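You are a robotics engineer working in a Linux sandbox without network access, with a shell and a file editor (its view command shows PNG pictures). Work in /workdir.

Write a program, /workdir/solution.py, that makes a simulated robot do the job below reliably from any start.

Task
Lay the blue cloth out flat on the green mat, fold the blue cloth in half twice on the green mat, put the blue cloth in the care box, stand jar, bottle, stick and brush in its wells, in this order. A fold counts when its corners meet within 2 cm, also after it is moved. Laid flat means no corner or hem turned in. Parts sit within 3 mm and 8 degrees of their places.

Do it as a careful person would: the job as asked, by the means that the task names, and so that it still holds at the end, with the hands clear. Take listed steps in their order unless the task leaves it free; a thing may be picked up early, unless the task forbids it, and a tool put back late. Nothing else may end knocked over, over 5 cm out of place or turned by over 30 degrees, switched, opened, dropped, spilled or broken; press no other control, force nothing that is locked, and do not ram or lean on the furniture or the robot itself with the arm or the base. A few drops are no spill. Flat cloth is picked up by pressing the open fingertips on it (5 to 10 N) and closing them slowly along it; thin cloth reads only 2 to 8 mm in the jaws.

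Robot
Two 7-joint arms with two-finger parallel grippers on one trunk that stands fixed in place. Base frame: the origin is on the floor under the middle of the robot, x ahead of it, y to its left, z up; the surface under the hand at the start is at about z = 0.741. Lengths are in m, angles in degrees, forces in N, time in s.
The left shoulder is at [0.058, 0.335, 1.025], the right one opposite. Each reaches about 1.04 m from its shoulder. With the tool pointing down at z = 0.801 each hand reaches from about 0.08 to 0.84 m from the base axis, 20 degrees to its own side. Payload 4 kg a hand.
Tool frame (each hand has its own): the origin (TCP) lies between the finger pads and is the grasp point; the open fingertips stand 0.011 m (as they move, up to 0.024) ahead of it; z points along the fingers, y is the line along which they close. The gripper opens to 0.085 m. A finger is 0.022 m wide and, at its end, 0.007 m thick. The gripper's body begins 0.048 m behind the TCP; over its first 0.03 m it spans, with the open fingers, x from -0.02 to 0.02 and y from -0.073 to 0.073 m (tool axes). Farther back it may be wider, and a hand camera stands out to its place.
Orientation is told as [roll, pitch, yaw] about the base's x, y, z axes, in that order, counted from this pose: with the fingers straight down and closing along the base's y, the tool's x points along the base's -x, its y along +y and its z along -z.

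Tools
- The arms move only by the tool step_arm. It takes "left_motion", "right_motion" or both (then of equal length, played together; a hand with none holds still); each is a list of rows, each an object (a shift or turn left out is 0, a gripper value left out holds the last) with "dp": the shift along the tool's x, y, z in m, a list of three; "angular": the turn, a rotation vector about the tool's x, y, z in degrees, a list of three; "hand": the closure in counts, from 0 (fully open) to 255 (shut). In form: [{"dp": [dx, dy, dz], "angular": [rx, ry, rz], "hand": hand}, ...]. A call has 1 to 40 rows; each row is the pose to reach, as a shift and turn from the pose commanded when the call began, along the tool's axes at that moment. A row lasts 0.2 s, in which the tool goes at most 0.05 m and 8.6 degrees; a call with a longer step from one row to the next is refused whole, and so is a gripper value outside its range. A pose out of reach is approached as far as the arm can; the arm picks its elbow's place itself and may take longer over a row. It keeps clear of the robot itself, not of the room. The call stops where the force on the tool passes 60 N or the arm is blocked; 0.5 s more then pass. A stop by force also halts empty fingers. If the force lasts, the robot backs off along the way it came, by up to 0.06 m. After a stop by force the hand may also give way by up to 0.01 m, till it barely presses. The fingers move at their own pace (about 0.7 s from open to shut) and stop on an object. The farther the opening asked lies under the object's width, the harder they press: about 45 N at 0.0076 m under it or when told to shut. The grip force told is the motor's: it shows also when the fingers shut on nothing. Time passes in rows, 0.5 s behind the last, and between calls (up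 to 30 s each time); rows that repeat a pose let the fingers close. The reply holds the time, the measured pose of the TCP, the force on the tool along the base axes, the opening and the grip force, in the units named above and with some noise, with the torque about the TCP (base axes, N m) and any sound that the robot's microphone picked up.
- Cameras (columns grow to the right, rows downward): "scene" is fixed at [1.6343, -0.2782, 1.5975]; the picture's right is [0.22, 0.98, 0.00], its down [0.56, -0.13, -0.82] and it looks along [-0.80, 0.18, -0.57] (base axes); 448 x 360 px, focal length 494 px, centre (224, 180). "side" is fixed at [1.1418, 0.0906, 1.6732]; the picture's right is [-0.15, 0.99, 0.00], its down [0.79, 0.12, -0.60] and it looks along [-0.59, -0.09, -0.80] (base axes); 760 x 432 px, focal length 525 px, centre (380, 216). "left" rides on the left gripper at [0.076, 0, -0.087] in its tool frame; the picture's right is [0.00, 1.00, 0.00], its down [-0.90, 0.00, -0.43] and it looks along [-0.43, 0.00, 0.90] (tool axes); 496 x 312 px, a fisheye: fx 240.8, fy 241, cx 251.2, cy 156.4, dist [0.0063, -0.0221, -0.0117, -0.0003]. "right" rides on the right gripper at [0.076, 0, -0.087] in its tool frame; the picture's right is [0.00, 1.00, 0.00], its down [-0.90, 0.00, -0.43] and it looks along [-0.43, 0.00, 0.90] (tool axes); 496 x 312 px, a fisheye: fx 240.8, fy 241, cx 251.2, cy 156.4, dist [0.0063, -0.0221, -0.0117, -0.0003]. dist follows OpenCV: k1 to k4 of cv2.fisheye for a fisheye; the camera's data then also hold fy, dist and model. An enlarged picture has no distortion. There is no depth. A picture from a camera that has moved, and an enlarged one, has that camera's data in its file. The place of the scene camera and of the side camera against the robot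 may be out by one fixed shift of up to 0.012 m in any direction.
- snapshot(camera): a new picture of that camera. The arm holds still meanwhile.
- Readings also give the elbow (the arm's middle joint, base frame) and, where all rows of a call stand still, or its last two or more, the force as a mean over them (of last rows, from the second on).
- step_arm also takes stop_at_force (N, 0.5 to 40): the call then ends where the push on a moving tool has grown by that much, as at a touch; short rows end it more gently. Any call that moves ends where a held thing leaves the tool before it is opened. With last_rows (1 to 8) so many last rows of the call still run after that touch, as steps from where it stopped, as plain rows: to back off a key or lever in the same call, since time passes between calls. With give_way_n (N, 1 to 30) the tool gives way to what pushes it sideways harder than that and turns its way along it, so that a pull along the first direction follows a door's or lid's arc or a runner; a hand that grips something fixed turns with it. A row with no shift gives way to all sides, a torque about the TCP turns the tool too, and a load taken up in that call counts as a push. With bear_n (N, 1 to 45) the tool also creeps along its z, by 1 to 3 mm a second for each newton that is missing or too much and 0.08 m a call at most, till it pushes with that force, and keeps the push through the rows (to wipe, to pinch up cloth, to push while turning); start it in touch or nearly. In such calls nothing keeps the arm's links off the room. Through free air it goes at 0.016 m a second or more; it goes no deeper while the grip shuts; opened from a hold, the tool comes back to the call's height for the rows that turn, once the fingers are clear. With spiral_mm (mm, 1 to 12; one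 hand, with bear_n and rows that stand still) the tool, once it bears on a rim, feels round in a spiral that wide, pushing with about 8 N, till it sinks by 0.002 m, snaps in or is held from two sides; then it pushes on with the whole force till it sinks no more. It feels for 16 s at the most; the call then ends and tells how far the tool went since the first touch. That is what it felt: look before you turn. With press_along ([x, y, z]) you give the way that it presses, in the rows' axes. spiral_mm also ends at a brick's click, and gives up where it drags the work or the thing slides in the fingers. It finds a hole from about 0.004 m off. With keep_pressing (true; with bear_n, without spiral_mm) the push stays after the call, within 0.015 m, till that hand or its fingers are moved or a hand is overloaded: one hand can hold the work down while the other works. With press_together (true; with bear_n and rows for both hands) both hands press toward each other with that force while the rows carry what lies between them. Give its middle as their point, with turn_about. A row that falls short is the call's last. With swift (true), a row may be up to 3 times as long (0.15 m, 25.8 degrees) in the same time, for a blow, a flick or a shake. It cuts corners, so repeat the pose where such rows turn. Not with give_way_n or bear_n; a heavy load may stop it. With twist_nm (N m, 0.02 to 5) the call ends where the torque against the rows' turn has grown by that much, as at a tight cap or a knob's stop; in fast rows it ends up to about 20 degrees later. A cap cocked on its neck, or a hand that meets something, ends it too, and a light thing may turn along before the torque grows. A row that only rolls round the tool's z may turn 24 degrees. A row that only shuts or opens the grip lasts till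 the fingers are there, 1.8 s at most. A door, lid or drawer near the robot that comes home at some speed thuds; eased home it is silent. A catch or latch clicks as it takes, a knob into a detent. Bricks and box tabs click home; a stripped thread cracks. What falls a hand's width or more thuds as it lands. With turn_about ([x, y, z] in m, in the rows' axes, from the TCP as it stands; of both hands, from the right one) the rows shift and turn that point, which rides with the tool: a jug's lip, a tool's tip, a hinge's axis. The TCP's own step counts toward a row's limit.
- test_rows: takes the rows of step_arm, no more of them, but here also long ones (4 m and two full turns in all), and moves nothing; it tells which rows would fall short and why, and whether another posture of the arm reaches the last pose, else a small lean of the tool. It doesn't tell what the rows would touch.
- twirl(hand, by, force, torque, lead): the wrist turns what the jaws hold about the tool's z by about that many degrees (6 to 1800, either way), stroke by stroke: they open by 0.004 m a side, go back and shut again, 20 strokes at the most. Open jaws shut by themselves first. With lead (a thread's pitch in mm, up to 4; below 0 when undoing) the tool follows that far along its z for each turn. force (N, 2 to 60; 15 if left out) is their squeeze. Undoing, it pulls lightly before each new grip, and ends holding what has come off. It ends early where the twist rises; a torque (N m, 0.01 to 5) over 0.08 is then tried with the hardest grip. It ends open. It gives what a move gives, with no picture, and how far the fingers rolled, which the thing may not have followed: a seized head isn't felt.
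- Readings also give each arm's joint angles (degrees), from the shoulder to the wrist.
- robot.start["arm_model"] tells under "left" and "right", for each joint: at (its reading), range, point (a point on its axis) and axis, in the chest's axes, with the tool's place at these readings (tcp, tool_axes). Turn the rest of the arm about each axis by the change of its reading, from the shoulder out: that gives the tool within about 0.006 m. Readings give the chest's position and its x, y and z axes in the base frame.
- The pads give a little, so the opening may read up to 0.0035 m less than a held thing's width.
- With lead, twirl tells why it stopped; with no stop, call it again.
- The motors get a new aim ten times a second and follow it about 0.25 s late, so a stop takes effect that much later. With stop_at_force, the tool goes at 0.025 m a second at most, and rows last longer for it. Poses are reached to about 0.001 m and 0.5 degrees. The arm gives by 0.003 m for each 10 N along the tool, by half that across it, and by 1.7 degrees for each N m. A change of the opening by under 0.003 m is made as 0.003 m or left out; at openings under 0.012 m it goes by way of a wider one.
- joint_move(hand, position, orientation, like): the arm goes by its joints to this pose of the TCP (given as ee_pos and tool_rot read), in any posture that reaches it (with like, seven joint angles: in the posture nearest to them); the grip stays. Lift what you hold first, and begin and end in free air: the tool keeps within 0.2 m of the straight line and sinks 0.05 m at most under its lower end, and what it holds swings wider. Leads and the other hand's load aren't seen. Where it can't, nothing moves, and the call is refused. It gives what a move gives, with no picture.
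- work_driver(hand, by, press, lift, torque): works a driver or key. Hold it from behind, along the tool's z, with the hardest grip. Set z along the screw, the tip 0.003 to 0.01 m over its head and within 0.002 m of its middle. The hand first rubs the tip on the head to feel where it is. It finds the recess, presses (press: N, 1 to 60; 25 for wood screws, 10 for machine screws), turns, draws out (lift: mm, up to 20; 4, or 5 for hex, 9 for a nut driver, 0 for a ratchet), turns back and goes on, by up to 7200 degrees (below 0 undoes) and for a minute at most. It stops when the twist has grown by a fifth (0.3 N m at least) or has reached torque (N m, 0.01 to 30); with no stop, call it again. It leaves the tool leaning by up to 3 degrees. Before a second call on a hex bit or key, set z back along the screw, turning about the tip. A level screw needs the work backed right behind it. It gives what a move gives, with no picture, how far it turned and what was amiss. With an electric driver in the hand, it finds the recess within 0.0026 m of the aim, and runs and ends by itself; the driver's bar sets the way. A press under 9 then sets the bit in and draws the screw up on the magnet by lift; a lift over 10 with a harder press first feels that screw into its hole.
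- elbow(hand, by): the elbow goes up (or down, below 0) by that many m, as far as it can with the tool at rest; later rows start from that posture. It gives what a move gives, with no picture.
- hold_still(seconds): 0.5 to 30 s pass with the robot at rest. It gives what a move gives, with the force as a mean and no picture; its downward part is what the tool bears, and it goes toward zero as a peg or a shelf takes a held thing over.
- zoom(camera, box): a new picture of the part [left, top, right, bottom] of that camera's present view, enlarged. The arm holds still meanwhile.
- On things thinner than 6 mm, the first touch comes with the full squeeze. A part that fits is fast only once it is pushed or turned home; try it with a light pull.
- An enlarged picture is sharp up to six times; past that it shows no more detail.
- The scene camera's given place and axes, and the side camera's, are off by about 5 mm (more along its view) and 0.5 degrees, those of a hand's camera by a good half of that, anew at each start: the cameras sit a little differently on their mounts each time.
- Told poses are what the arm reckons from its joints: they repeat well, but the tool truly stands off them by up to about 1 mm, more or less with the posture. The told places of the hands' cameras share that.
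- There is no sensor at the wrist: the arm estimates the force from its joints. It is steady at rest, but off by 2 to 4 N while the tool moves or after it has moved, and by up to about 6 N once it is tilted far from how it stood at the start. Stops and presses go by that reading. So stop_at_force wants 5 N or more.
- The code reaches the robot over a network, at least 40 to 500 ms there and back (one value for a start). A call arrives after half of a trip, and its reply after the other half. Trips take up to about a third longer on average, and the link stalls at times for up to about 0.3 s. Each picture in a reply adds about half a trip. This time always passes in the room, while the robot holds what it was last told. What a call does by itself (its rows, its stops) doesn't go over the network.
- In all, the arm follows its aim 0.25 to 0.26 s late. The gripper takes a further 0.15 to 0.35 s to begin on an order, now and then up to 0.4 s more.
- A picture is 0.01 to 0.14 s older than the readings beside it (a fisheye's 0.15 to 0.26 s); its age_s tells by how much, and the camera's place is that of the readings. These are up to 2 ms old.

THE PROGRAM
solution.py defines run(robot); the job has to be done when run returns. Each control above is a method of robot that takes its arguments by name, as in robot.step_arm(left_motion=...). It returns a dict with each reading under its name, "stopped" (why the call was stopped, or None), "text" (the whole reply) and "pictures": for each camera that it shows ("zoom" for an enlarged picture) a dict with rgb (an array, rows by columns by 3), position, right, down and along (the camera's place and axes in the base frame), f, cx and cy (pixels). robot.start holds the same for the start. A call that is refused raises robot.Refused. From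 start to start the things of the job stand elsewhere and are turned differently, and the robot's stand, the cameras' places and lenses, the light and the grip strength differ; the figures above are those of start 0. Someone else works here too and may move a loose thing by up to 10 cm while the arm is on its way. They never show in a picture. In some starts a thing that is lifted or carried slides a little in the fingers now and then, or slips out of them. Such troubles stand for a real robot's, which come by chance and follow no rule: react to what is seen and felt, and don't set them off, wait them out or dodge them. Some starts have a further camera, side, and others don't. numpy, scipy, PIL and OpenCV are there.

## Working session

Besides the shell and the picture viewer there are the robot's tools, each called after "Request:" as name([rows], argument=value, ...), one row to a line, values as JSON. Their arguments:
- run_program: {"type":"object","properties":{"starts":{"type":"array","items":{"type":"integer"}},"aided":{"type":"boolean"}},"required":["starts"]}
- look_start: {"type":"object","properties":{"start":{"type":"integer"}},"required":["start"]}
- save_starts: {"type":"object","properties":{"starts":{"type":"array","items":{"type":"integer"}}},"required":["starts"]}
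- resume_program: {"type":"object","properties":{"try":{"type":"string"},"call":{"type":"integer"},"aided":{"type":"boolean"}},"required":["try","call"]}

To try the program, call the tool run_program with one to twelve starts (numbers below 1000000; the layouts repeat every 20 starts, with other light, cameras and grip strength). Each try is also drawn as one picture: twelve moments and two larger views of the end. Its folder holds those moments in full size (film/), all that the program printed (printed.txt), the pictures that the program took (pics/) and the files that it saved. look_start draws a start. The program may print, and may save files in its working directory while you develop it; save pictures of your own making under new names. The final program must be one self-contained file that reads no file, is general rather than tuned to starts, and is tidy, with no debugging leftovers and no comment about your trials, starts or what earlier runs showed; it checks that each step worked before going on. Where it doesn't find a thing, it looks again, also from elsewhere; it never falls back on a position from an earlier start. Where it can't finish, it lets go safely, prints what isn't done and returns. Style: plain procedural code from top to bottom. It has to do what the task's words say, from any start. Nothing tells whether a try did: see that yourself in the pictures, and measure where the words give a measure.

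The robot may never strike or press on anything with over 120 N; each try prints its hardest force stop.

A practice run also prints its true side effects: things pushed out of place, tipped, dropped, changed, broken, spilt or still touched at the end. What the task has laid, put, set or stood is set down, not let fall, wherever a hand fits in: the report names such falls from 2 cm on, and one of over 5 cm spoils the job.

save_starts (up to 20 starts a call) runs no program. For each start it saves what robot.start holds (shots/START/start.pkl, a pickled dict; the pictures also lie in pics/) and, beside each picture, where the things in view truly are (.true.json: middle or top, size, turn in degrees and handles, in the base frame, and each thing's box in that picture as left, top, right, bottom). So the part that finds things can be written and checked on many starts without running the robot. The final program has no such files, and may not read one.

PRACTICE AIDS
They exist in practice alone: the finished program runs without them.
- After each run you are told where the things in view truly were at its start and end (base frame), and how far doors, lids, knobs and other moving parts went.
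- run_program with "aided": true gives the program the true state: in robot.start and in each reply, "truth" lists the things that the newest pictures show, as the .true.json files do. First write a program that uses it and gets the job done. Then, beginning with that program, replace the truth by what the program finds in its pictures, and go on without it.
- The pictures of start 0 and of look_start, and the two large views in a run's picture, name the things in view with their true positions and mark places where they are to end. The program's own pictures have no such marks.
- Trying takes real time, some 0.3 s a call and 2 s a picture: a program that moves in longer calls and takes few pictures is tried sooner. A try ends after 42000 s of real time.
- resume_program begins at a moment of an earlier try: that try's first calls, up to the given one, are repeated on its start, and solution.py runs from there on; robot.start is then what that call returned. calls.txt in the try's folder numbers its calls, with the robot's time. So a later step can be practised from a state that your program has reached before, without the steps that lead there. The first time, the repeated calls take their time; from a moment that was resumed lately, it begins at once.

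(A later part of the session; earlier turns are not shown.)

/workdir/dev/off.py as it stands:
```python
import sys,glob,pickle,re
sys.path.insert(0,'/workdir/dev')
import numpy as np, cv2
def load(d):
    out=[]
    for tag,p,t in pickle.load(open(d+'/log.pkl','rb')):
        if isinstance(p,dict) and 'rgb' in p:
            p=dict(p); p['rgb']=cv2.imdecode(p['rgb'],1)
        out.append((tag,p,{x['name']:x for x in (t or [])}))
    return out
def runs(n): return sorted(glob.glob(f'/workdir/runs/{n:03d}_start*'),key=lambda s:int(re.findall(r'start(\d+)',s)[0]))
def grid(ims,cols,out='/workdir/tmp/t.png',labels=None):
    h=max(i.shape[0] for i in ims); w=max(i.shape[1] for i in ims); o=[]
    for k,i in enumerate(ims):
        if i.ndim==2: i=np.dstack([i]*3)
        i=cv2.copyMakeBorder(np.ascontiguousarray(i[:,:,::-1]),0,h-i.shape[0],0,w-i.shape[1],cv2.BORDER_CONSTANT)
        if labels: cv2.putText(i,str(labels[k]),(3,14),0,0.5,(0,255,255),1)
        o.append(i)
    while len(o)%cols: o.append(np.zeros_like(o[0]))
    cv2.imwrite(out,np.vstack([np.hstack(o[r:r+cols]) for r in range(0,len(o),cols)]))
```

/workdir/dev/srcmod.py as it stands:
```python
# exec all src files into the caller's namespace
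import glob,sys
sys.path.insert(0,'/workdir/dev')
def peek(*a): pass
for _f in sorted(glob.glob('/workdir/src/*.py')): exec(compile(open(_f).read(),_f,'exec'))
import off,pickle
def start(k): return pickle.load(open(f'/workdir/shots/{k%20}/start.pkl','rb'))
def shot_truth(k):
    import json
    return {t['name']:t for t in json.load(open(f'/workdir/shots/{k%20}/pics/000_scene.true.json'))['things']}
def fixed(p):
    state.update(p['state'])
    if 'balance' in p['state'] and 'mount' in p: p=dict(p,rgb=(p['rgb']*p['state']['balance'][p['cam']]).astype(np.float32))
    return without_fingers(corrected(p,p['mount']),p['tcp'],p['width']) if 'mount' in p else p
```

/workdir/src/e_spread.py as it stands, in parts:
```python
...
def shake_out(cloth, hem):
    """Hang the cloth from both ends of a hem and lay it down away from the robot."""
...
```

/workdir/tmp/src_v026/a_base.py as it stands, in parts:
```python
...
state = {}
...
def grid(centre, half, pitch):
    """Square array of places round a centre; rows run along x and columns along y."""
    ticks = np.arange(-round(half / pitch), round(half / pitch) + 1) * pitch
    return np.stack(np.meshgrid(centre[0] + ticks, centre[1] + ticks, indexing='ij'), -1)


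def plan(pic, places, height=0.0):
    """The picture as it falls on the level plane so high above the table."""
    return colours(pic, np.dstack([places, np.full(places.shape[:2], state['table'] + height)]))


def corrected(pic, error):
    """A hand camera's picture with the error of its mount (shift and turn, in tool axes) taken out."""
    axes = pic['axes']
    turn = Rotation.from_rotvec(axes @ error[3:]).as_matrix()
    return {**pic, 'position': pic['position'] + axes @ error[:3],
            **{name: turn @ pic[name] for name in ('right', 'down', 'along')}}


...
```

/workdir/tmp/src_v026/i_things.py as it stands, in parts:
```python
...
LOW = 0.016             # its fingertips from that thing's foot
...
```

View /workdir/tmp/t.png

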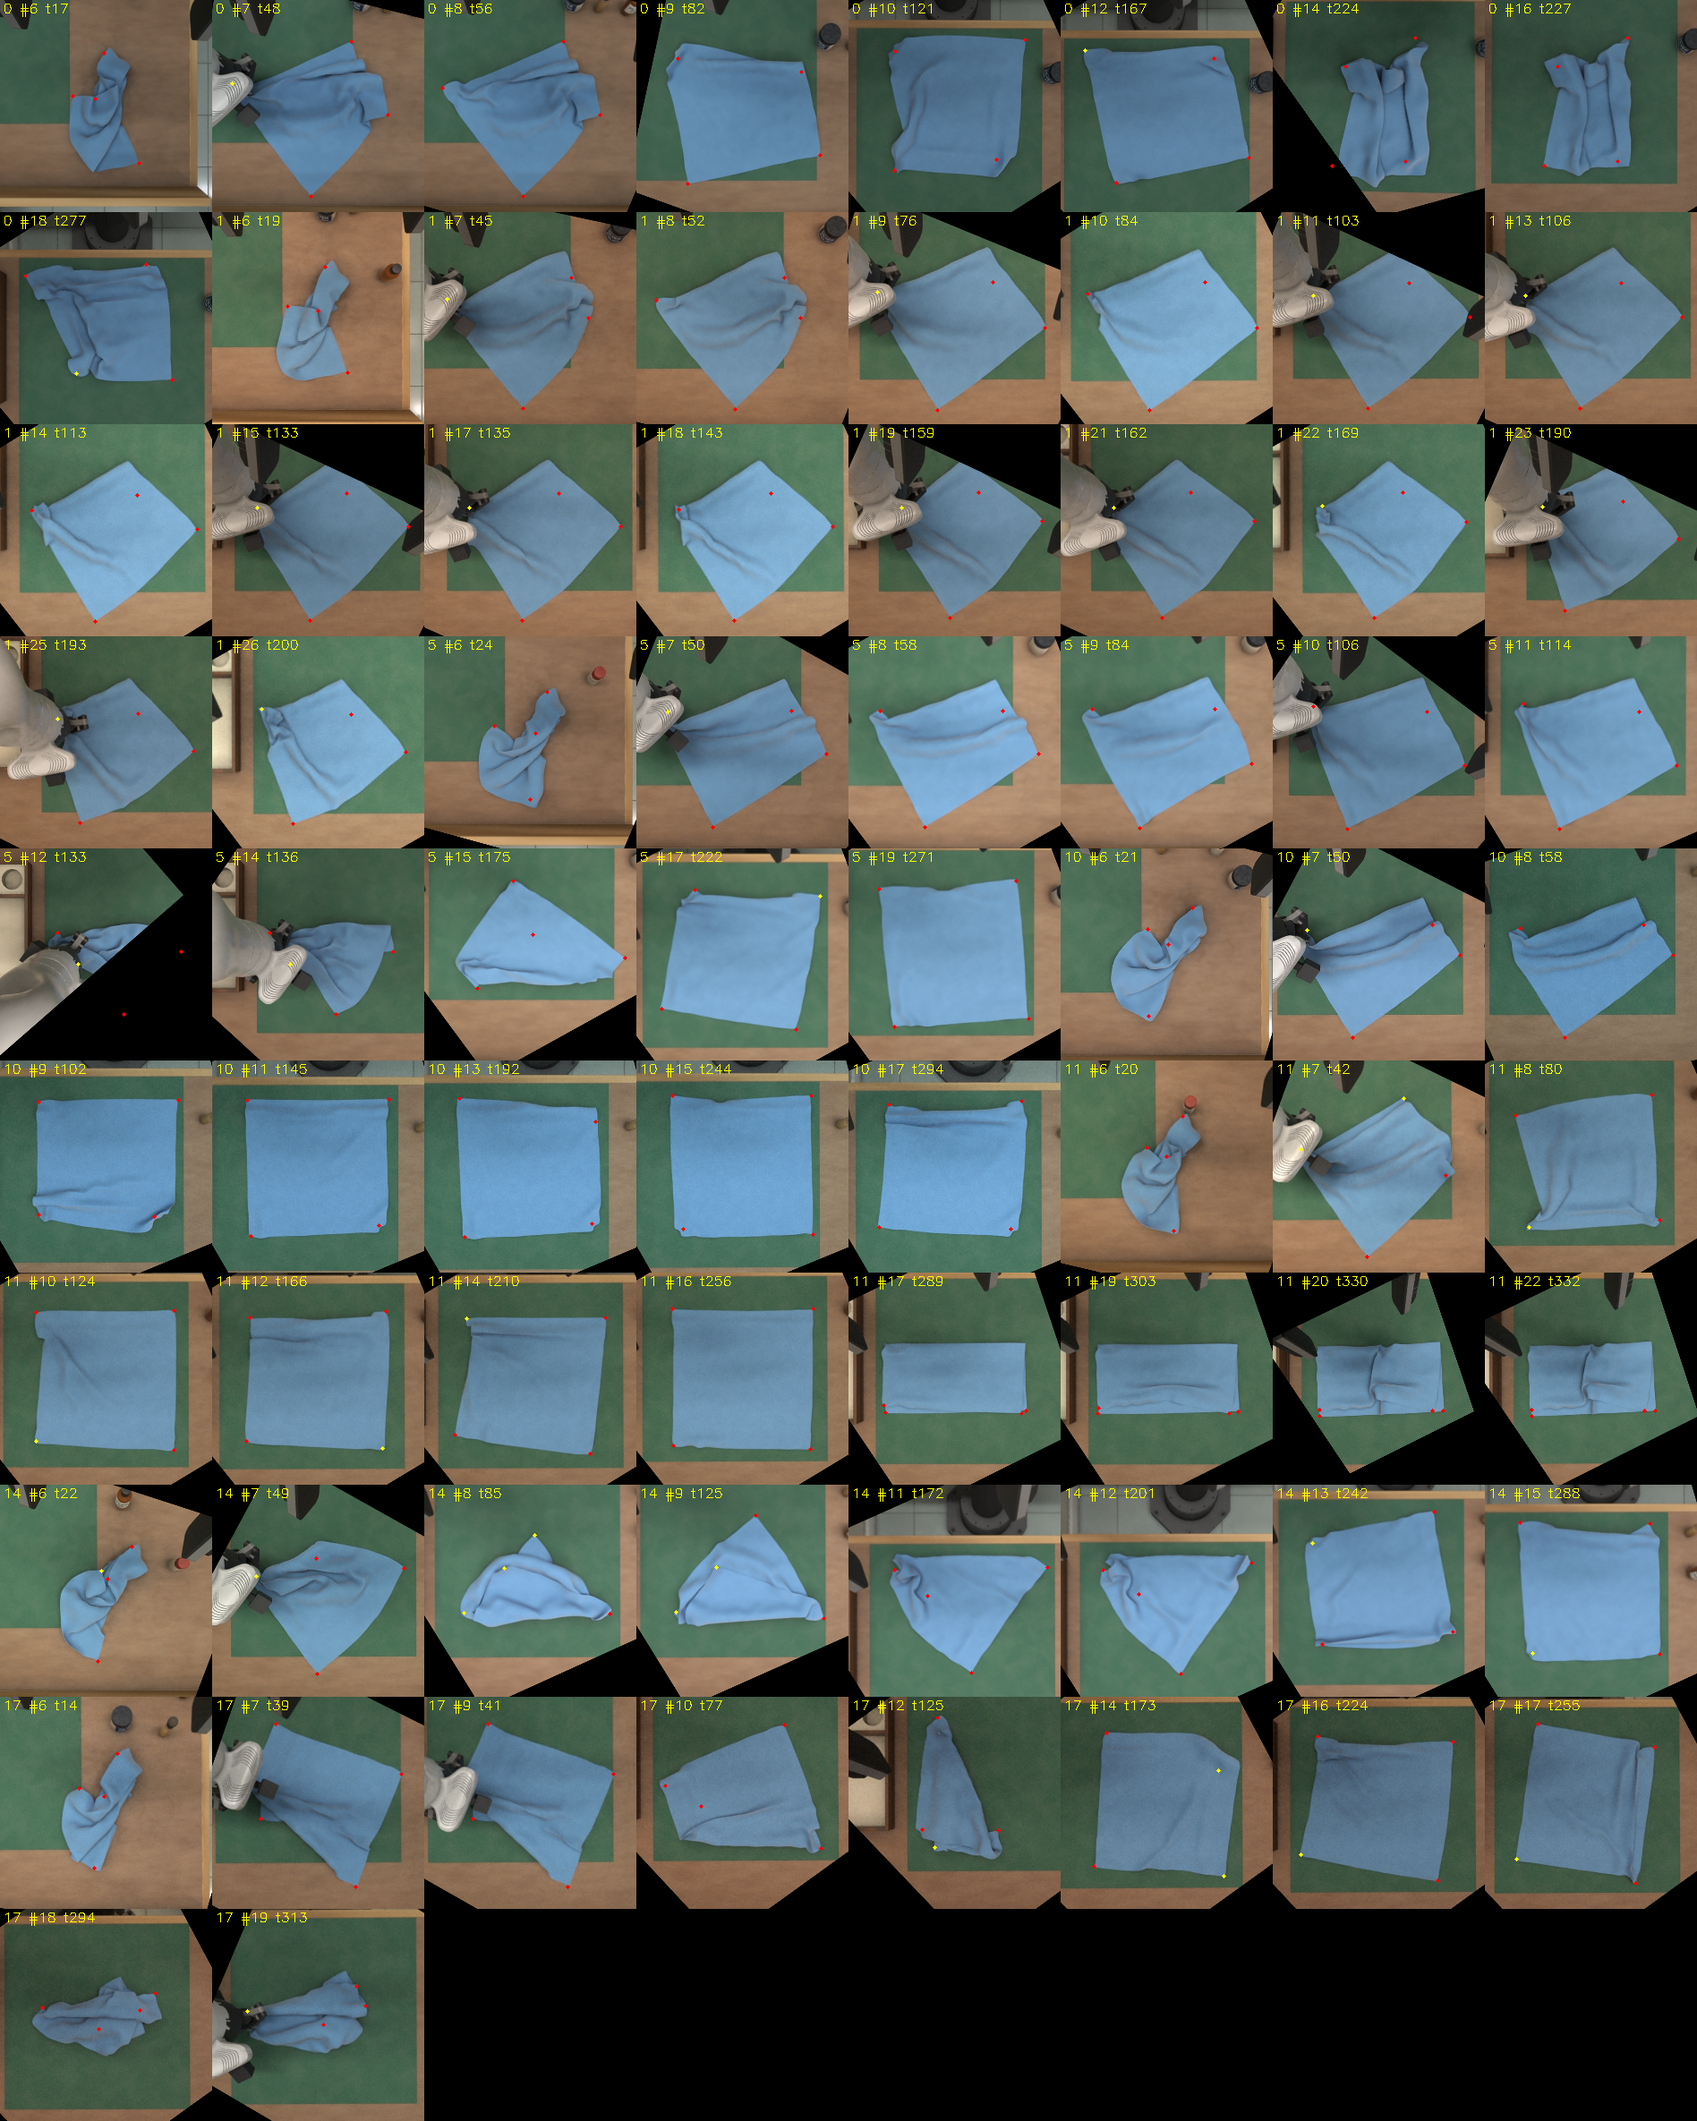

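```bash
cd /workdir; python3 dev/plans.py 27 2,3,6,8,12 look_at_cloth 0.22 8; cp tmp/t.png tmp/t1.png; cat dev/show.py; cat tmp/v2.py
```

```text
import sys; sys.path.insert(0,'/workdir/dev')
from off import *
n=int(sys.argv[1]); w=int(sys.argv[2]); cols=int(sys.argv[3]); pat=sys.argv[4] if len(sys.argv)>4 else '.'; st=sys.argv[5].split(',') if len(sys.argv)>5 else None
ims=[];lab=[]
for d in runs(n):
    s=d.split('start')[-1]
    if st and s not in st: continue
    for i,(tag,p,t) in enumerate(load(d)):
        if re.search(pat,tag) and isinstance(p,dict) and 'rgb' in p:
            k=w/max(p['rgb'].shape[:2]); ims.append(cv2.resize(p['rgb'],None,fx=k,fy=k,interpolation=cv2.INTER_AREA)); lab.append(f'{s} {i} {tag}')
grid(ims,cols,labels=lab)
import sys,re; sys.path.insert(0,'/workdir/dev')
from off import *
for d in runs(23):
    s=d.split('start')[-1]; L=load(d); steps={int(l.split()[0]):l for l in open(d+'/steps.txt')}
    for i,(tag,p,t) in enumerate(L):
        if tag=='laid' and p['cam']=='side':
            l=steps.get(p['n']) or steps[p['n']-1]; tips=[np.array(eval(x)) for x in re.findall(r'[LR](\[.*?\])',l)]
            C=np.array(t['blue cloth']['own_corners']); out=[]
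            N=np.array(L[i+1][2]['blue cloth']['own_corners']) if i+1<len(L) else C
            for h,P in enumerate(tips):
                k=np.argmin(np.linalg.norm(C[:,:2]-P[:2],axis=1)); f=lambda v:np.round(v*1000).astype(int).tolist()
                out.append((f((C[k]-P+[0.005,0,0.0235])*[1,1-2*h,1]),f((N[k]-P+[0.005,0,0.0235])[:2]*[1,1-2*h])))
            print(s,i,out,L[i+1][2]['blue cloth']['lies_open'] if i+1<len(L) else '')
```

View /workdir/tmp/t1.png

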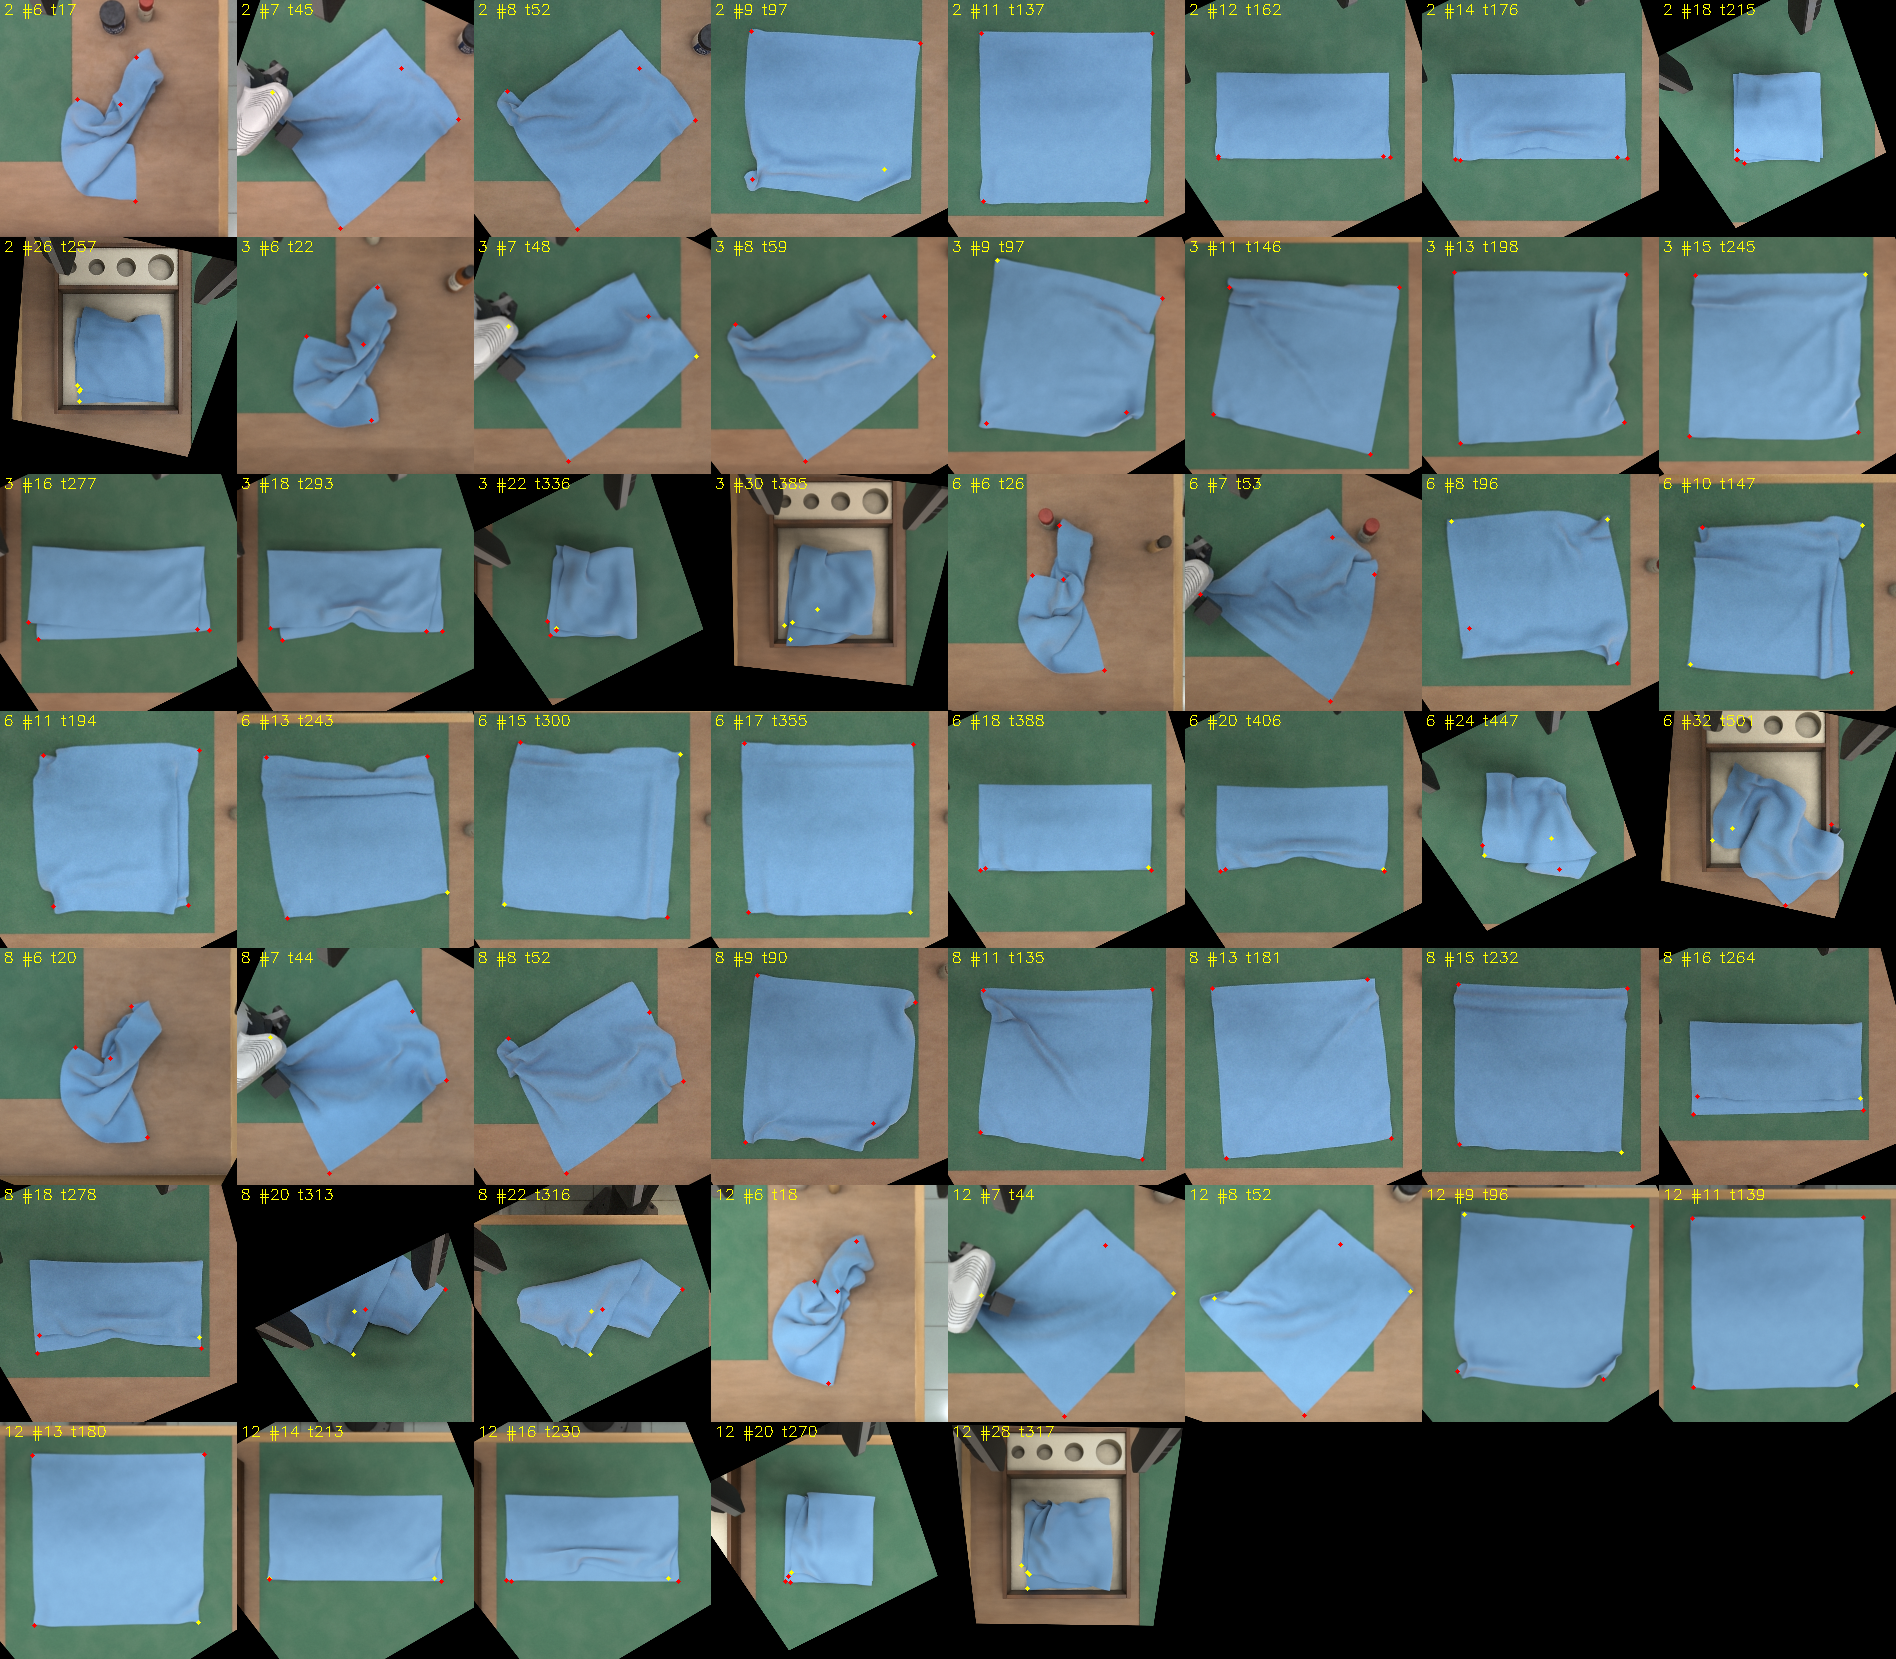

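```bash
cd /workdir; cat > tmp/v3.py <<'E'
import sys,re; sys.path.insert(0,'/workdir/dev')
from off import *
for d in runs(int(sys.argv[1])):
    s=d.split('start')[-1]
    if s not in sys.argv[2].split(','): continue
    L=load(d); steps={int(l.split()[0]):l for l in open(d+'/steps.txt')}
    for i,(tag,p,t) in enumerate(L):
        if i<int(sys.argv[3]) or 'blue cloth' not in t: continue
        n=p['n']
        while n not in steps: n-=1
        tips=[np.array(eval(x)) for x in re.findall(r'[LR](\[.*?\])',steps[n])]
        C=np.array(t['blue cloth']['own_corners']); m=C.mean(0)
        print(s,i,tag[:22],p['cam'],p['time'],np.round(m,3).tolist(),np.round((C-m)*1000).astype(int).tolist(),'R',np.round(tips[1],3).tolist())
E
python3 tmp/v3.py 27 2 12; python3 tmp/v3.py 27 12 14;python3 tmp/v3.py 27 3 16; python3 dev/show.py 27 380 5 'hang|laid|quarter|under|bared|stow' 2,12,3,6; python3 - <<'E'
import sys; sys.path.insert(0,'/workdir/dev')
from off import *
print(load(runs(27)[0])[8][2]['blue cloth'])
E
```

```text
2 12 cloth_part/look_at_clo right 161.7 [0.652, -0.081, 0.742] [[1, 163, 0], [-2, 150, 1], [-1, -157, 1], [3, -156, 0]] R [0.532, -0.105, 1.038]
2 13 bared scene 173.3 [0.654, -0.079, 0.742] [[0, 161, 1], [-3, 144, 1], [3, -148, 0], [1, -158, 0]] R [0.597, -0.082, 0.812]
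2 14 fold_twice/look_at_clo right 176.4 [0.654, -0.079, 0.742] [[0, 161, 1], [-3, 144, 1], [3, -148, 0], [1, -158, 0]] R [0.528, -0.106, 1.038]
2 15 under right 197.2 [0.656, -0.084, 0.743] [[2, 131, -1], [-2, 118, 1], [0, -123, 1], [2, -127, -1]] R [0.656, -0.082, 0.815]
2 16 hang scene 204.2 [0.728, -0.146, 0.76] [[14, -7, -3], [12, -5, 17], [-12, 13, -11], [-15, -2, -2]] R [0.729, -0.148, 0.924]
2 17 laid scene 207.8 [0.65, -0.144, 0.743] [[3, -6, 0], [-14, -3, 1], [10, 11, 0], [2, -4, -1]] R [0.498, -0.149, 0.779]
2 18 cloth_part/look_at_clo right 214.6 [0.651, -0.144, 0.743] [[2, -5, 0], [-14, -3, 1], [9, 11, 0], [2, -3, -1]] R [0.521, -0.104, 0.924]
2 19 quarter scene 214.6 [0.651, -0.144, 0.743] [[2, -5, 0], [-14, -3, 1], [9, 11, 0], [2, -3, -1]] R [0.521, -0.104, 0.924]
2 20 survey_box/look_round right 218.8 [0.651, -0.144, 0.743] [[2, -5, 0], [-14, -3, 1], [9, 11, 0], [2, -3, -1]] R [0.467, -0.42, 1.059]
2 21 cloth_part/survey_box right 223.9 [0.651, -0.144, 0.743] [[2, -5, 0], [-14, -3, 1], [9, 11, 0], [2, -3, -1]] R [0.423, -0.433, 0.849]
2 22 cloth_part/survey_box right 226.2 [0.651, -0.144, 0.743] [[2, -5, 0], [-14, -3, 1], [9, 11, 0], [2, -3, -1]] R [0.424, -0.432, 0.851]
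2 23 cloth_part/survey_box right 228.7 [0.651, -0.144, 0.743] [[2, -5, 0], [-14, -3, 1], [9, 11, 0], [2, -3, -1]] R [0.424, -0.433, 0.85]
2 24 hang scene 244.6 [0.644, -0.513, 0.786] [[8, 0, -7], [7, 8, 20], [-8, -5, -5], [-7, -4, -6]] R [0.646, -0.445, 0.948]
2 25 cloth_part/stow_cloth right 244.6 [0.645, -0.514, 0.786] [[7, 0, -7], [7, 9, 20], [-8, -4, -5], [-8, -3, -6]] R [0.646, -0.445, 0.948]
2 26 cloth_part/look_at_clo right 256.6 [0.643, -0.518, 0.748] [[18, 0, 0], [-4, 2, 1], [-13, -4, -1], [-2, 0, -1]] R [0.512, -0.434, 0.941]
12 14 cloth_part/look_at_clo right 213.1 [0.653, -0.036, 0.745] [[3, 163, -2], [-3, 150, 4], [-2, -157, 1], [0, -156, -3]] R [0.534, -0.062, 1.037]
12 15 bared scene 226.8 [0.653, -0.035, 0.744] [[3, 162, -1], [-4, 143, 5], [2, -149, -1], [0, -157, -2]] R [0.6, -0.033, 0.817]
12 16 fold_twice/look_at_clo right 230.1 [0.653, -0.035, 0.744] [[3, 162, -1], [-4, 143, 5], [2, -149, -1], [0, -157, -2]] R [0.529, -0.061, 1.038]
12 17 under right 251.7 [0.656, -0.038, 0.746] [[4, 132, -3], [-5, 117, 3], [-2, -123, 2], [2, -125, -3]] R [0.656, -0.034, 0.815]
12 18 hang scene 259.1 [0.732, -0.15, 0.766] [[14, -5, -7], [14, 0, 15], [-17, 4, -1], [-10, 1, -9]] R [0.729, -0.148, 0.925]
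12 19 laid scene 263.1 [0.645, -0.15, 0.746] [[7, -6, -1], [-11, 5, 6], [-3, -1, -3], [8, 2, -3]] R [0.497, -0.149, 0.779]
12 20 cloth_part/look_at_clo right 269.9 [0.645, -0.15, 0.746] [[7, -6, -1], [-11, 5, 6], [-3, -1, -3], [8, 2, -3]] R [0.523, -0.104, 0.923]
12 21 quarter scene 269.9 [0.645, -0.15, 0.746] [[7, -6, -1], [-11, 5, 6], [-3, -1, -3], [8, 2, -3]] R [0.523, -0.104, 0.923]
12 22 survey_box/look_round right 275.4 [0.645, -0.15, 0.746] [[7, -6, -1], [-11, 5, 6], [-3, -1, -3], [8, 2, -3]] R [0.516, -0.33, 1.059]
12 23 cloth_part/survey_box right 282.1 [0.645, -0.15, 0.746] [[7, -6, -1], [-11, 5, 6], [-3, -1, -3], [8, 2, -3]] R [0.475, -0.332, 0.849]
12 24 cloth_part/survey_box right 285.1 [0.645, -0.15, 0.746] [[7, -6, -1], [-11, 5, 6], [-3, -1, -3], [8, 2, -3]] R [0.474, -0.333, 0.851]
12 25 cloth_part/survey_box right 287.9 [0.645, -0.15, 0.746] [[7, -6, -1], [-11, 5, 6], [-3, -1, -3], [8, 2, -3]] R [0.475, -0.333, 0.85]
12 26 hang scene 303.2 [0.716, -0.422, 0.804] [[4, -1, -18], [16, -8, 44], [-10, 2, -7], [-10, 7, -20]] R [0.702, -0.343, 0.95]
12 27 cloth_part/stow_cloth right 303.2 [0.716, -0.422, 0.804] [[5, -1, -18], [15, -8, 44], [-10, 1, -7], [-10, 7, -20]] R [0.702, -0.343, 0.95]
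12 28 cloth_part/look_at_clo right 316.6 [0.69, -0.419, 0.75] [[24, 2, 1], [-5, 2, 4], [-17, -9, -2], [-2, 6, -3]] R [0.563, -0.344, 0.941]
3 16 cloth_part/look_at_clo right 276.6 [0.653, -0.08, 0.743] [[0, 169, -1], [-2, 146, 1], [-15, -167, 2], [17, -149, -1]] R [0.532, -0.104, 1.037]
3 17 bared scene 289.2 [0.658, -0.079, 0.743] [[-2, 161, -1], [-3, 132, 1], [-9, -158, 2], [14, -135, 0]] R [0.607, -0.081, 0.812]
3 18 fold_twice/look_at_clo right 292.7 [0.658, -0.079, 0.743] [[-2, 161, -1], [-3, 132, 1], [-9, -158, 2], [14, -135, 0]] R [0.535, -0.106, 1.037]
3 19 under right 315.1 [0.658, -0.083, 0.743] [[4, 132, -1], [-1, 108, 1], [-14, -135, 2], [12, -106, -1]] R [0.649, -0.08, 0.815]
3 20 hang scene 323.0 [0.735, -0.147, 0.77] [[-4, -5, -12], [31, 8, 5], [-19, 6, -4], [-7, -10, 10]] R [0.73, -0.142, 0.927]
3 21 laid scene 327.3 [0.64, -0.149, 0.743] [[13, -4, -1], [0, 9, 3], [2, 7, -1], [-14, -10, 0]] R [0.496, -0.141, 0.78]
3 22 cloth_part/look_at_clo right 335.6 [0.64, -0.149, 0.743] [[13, -4, -1], [-1, 8, 4], [3, 7, -1], [-14, -10, 0]] R [0.522, -0.103, 0.923]
3 23 quarter scene 335.6 [0.64, -0.149, 0.743] [[13, -4, -1], [-1, 8, 4], [3, 7, -1], [-14, -10, 0]] R [0.522, -0.103, 0.923]
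3 24 survey_box/look_round right 341.7 [0.64, -0.149, 0.743] [[13, -4, -1], [-1, 8, 4], [3, 7, -1], [-14, -10, 0]] R [0.466, -0.374, 1.059]
3 25 cloth_part/survey_box right 347.6 [0.64, -0.149, 0.743] [[13, -4, -1], [-1, 8, 4], [3, 7, -1], [-14, -10, 0]] R [0.425, -0.382, 0.848]
3 26 cloth_part/survey_box right 350.7 [0.64, -0.149, 0.743] [[13, -4, -1], [-1, 8, 4], [3, 7, -1], [-14, -10, 0]] R [0.425, -0.381, 0.85]
3 27 cloth_part/survey_box right 353.8 [0.64, -0.149, 0.743] [[13, -4, -1], [-1, 8, 4], [3, 7, -1], [-14, -10, 0]] R [0.425, -0.382, 0.849]
3 28 hang scene 371.1 [0.645, -0.457, 0.8] [[12, -12, -15], [16, -7, 20], [-18, 18, 1], [-12, 0, -5]] R [0.65, -0.393, 0.948]
3 29 cloth_part/stow_cloth right 371.1 [0.645, -0.458, 0.801] [[13, -12, -16], [16, -6, 21], [-18, 18, 0], [-10, 0, -6]] R [0.65, -0.393, 0.948]
3 30 cloth_part/look_at_clo right 385.4 [0.64, -0.463, 0.756] [[29, -10, 16], [-3, -6, 4], [-28, 39, -9], [3, -22, -9]] R [0.514, -0.39, 0.94]
{'name': 'blue cloth', 'centre': [0.737, 0.131, 0.75], 'corners': [[0.941, 0.114, 0.741], [0.757, 0.289, 0.741], [0.592, 0.206, 0.742], [0.696, -0.067, 0.742]], 'top_z': 0.78, 'own_corners': [[0.592, 0.206, 0.742], [0.757, 0.289, 0.741], [0.941, 0.114, 0.741], [0.696, -0.067, 0.742]], 'lies_open': 0.67}
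```

View /workdir/tmp/t.png

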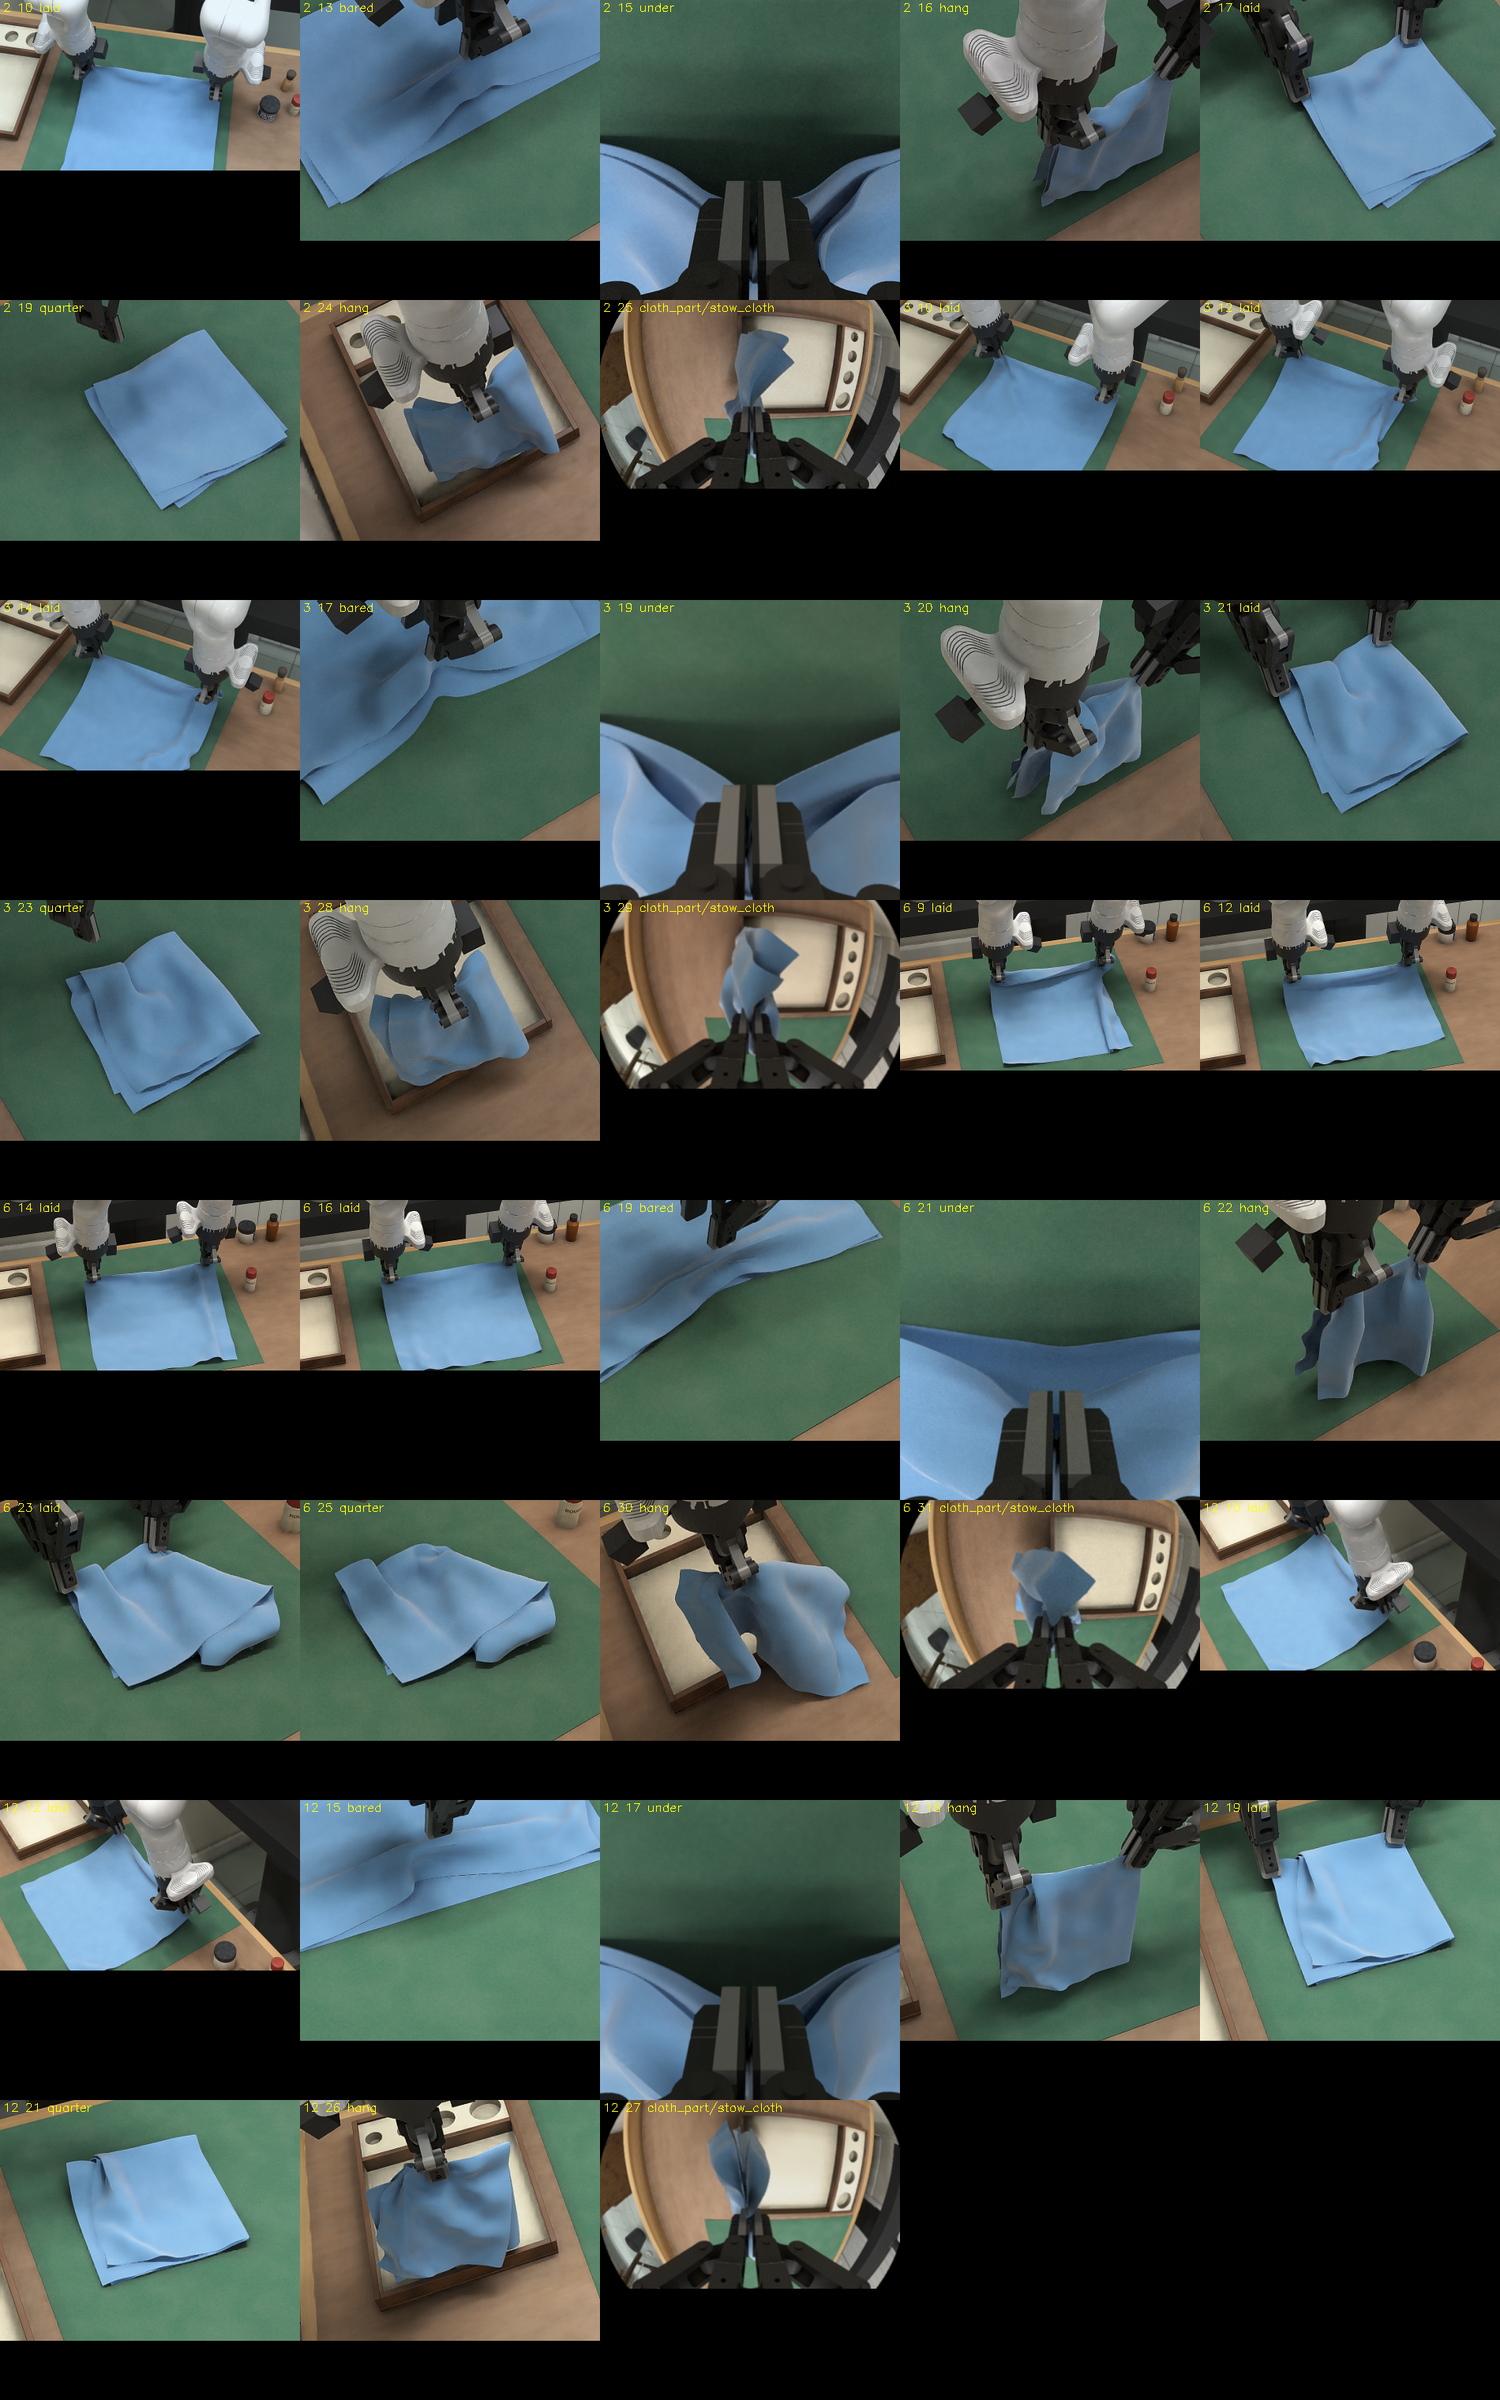

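```bash
cd /workdir
cat > tmp/v4.py <<'E'
import sys,re; sys.path.insert(0,'/workdir/dev')
from srcmod import *
ims=[];lab=[]
for a in sys.argv[2:]:
    s,i,k=map(int,a.split(':')); tag,p,T=off.load(f'runs/{int(sys.argv[1]):03d}_start{s}')[i]
    state['table']=p['state']['table']; p=corrected(p,p['mount']); P=np.array(T['blue cloth']['own_corners'][k]); h=0.06; W=300
    im=plan(p,grid(P,h,2*h/W)); im=np.clip((im-im.mean((0,1)))*1.6+im.mean((0,1)),0,255).astype(np.uint8).copy(); cv2.circle(im,(W//2,W//2),2,(255,0,0),-1); ims.append(im); lab.append(f'{a} z{P[2]}')
off.grid(ims,6,labels=lab)
E
python3 tmp/v4.py 27 2:7:3 2:8:3 2:9:0 2:9:1 2:9:2 2:9:3  2:11:0 2:11:1 2:11:2 2:11:3 12:9:1 12:9:2 12:11:1 12:13:1 12:11:2 10:9:1 10:9:2 10:9:0 10:11:1 10:13:1 10:13:0 10:15:1 10:17:1 10:11:2
```

```text
(no output)
```

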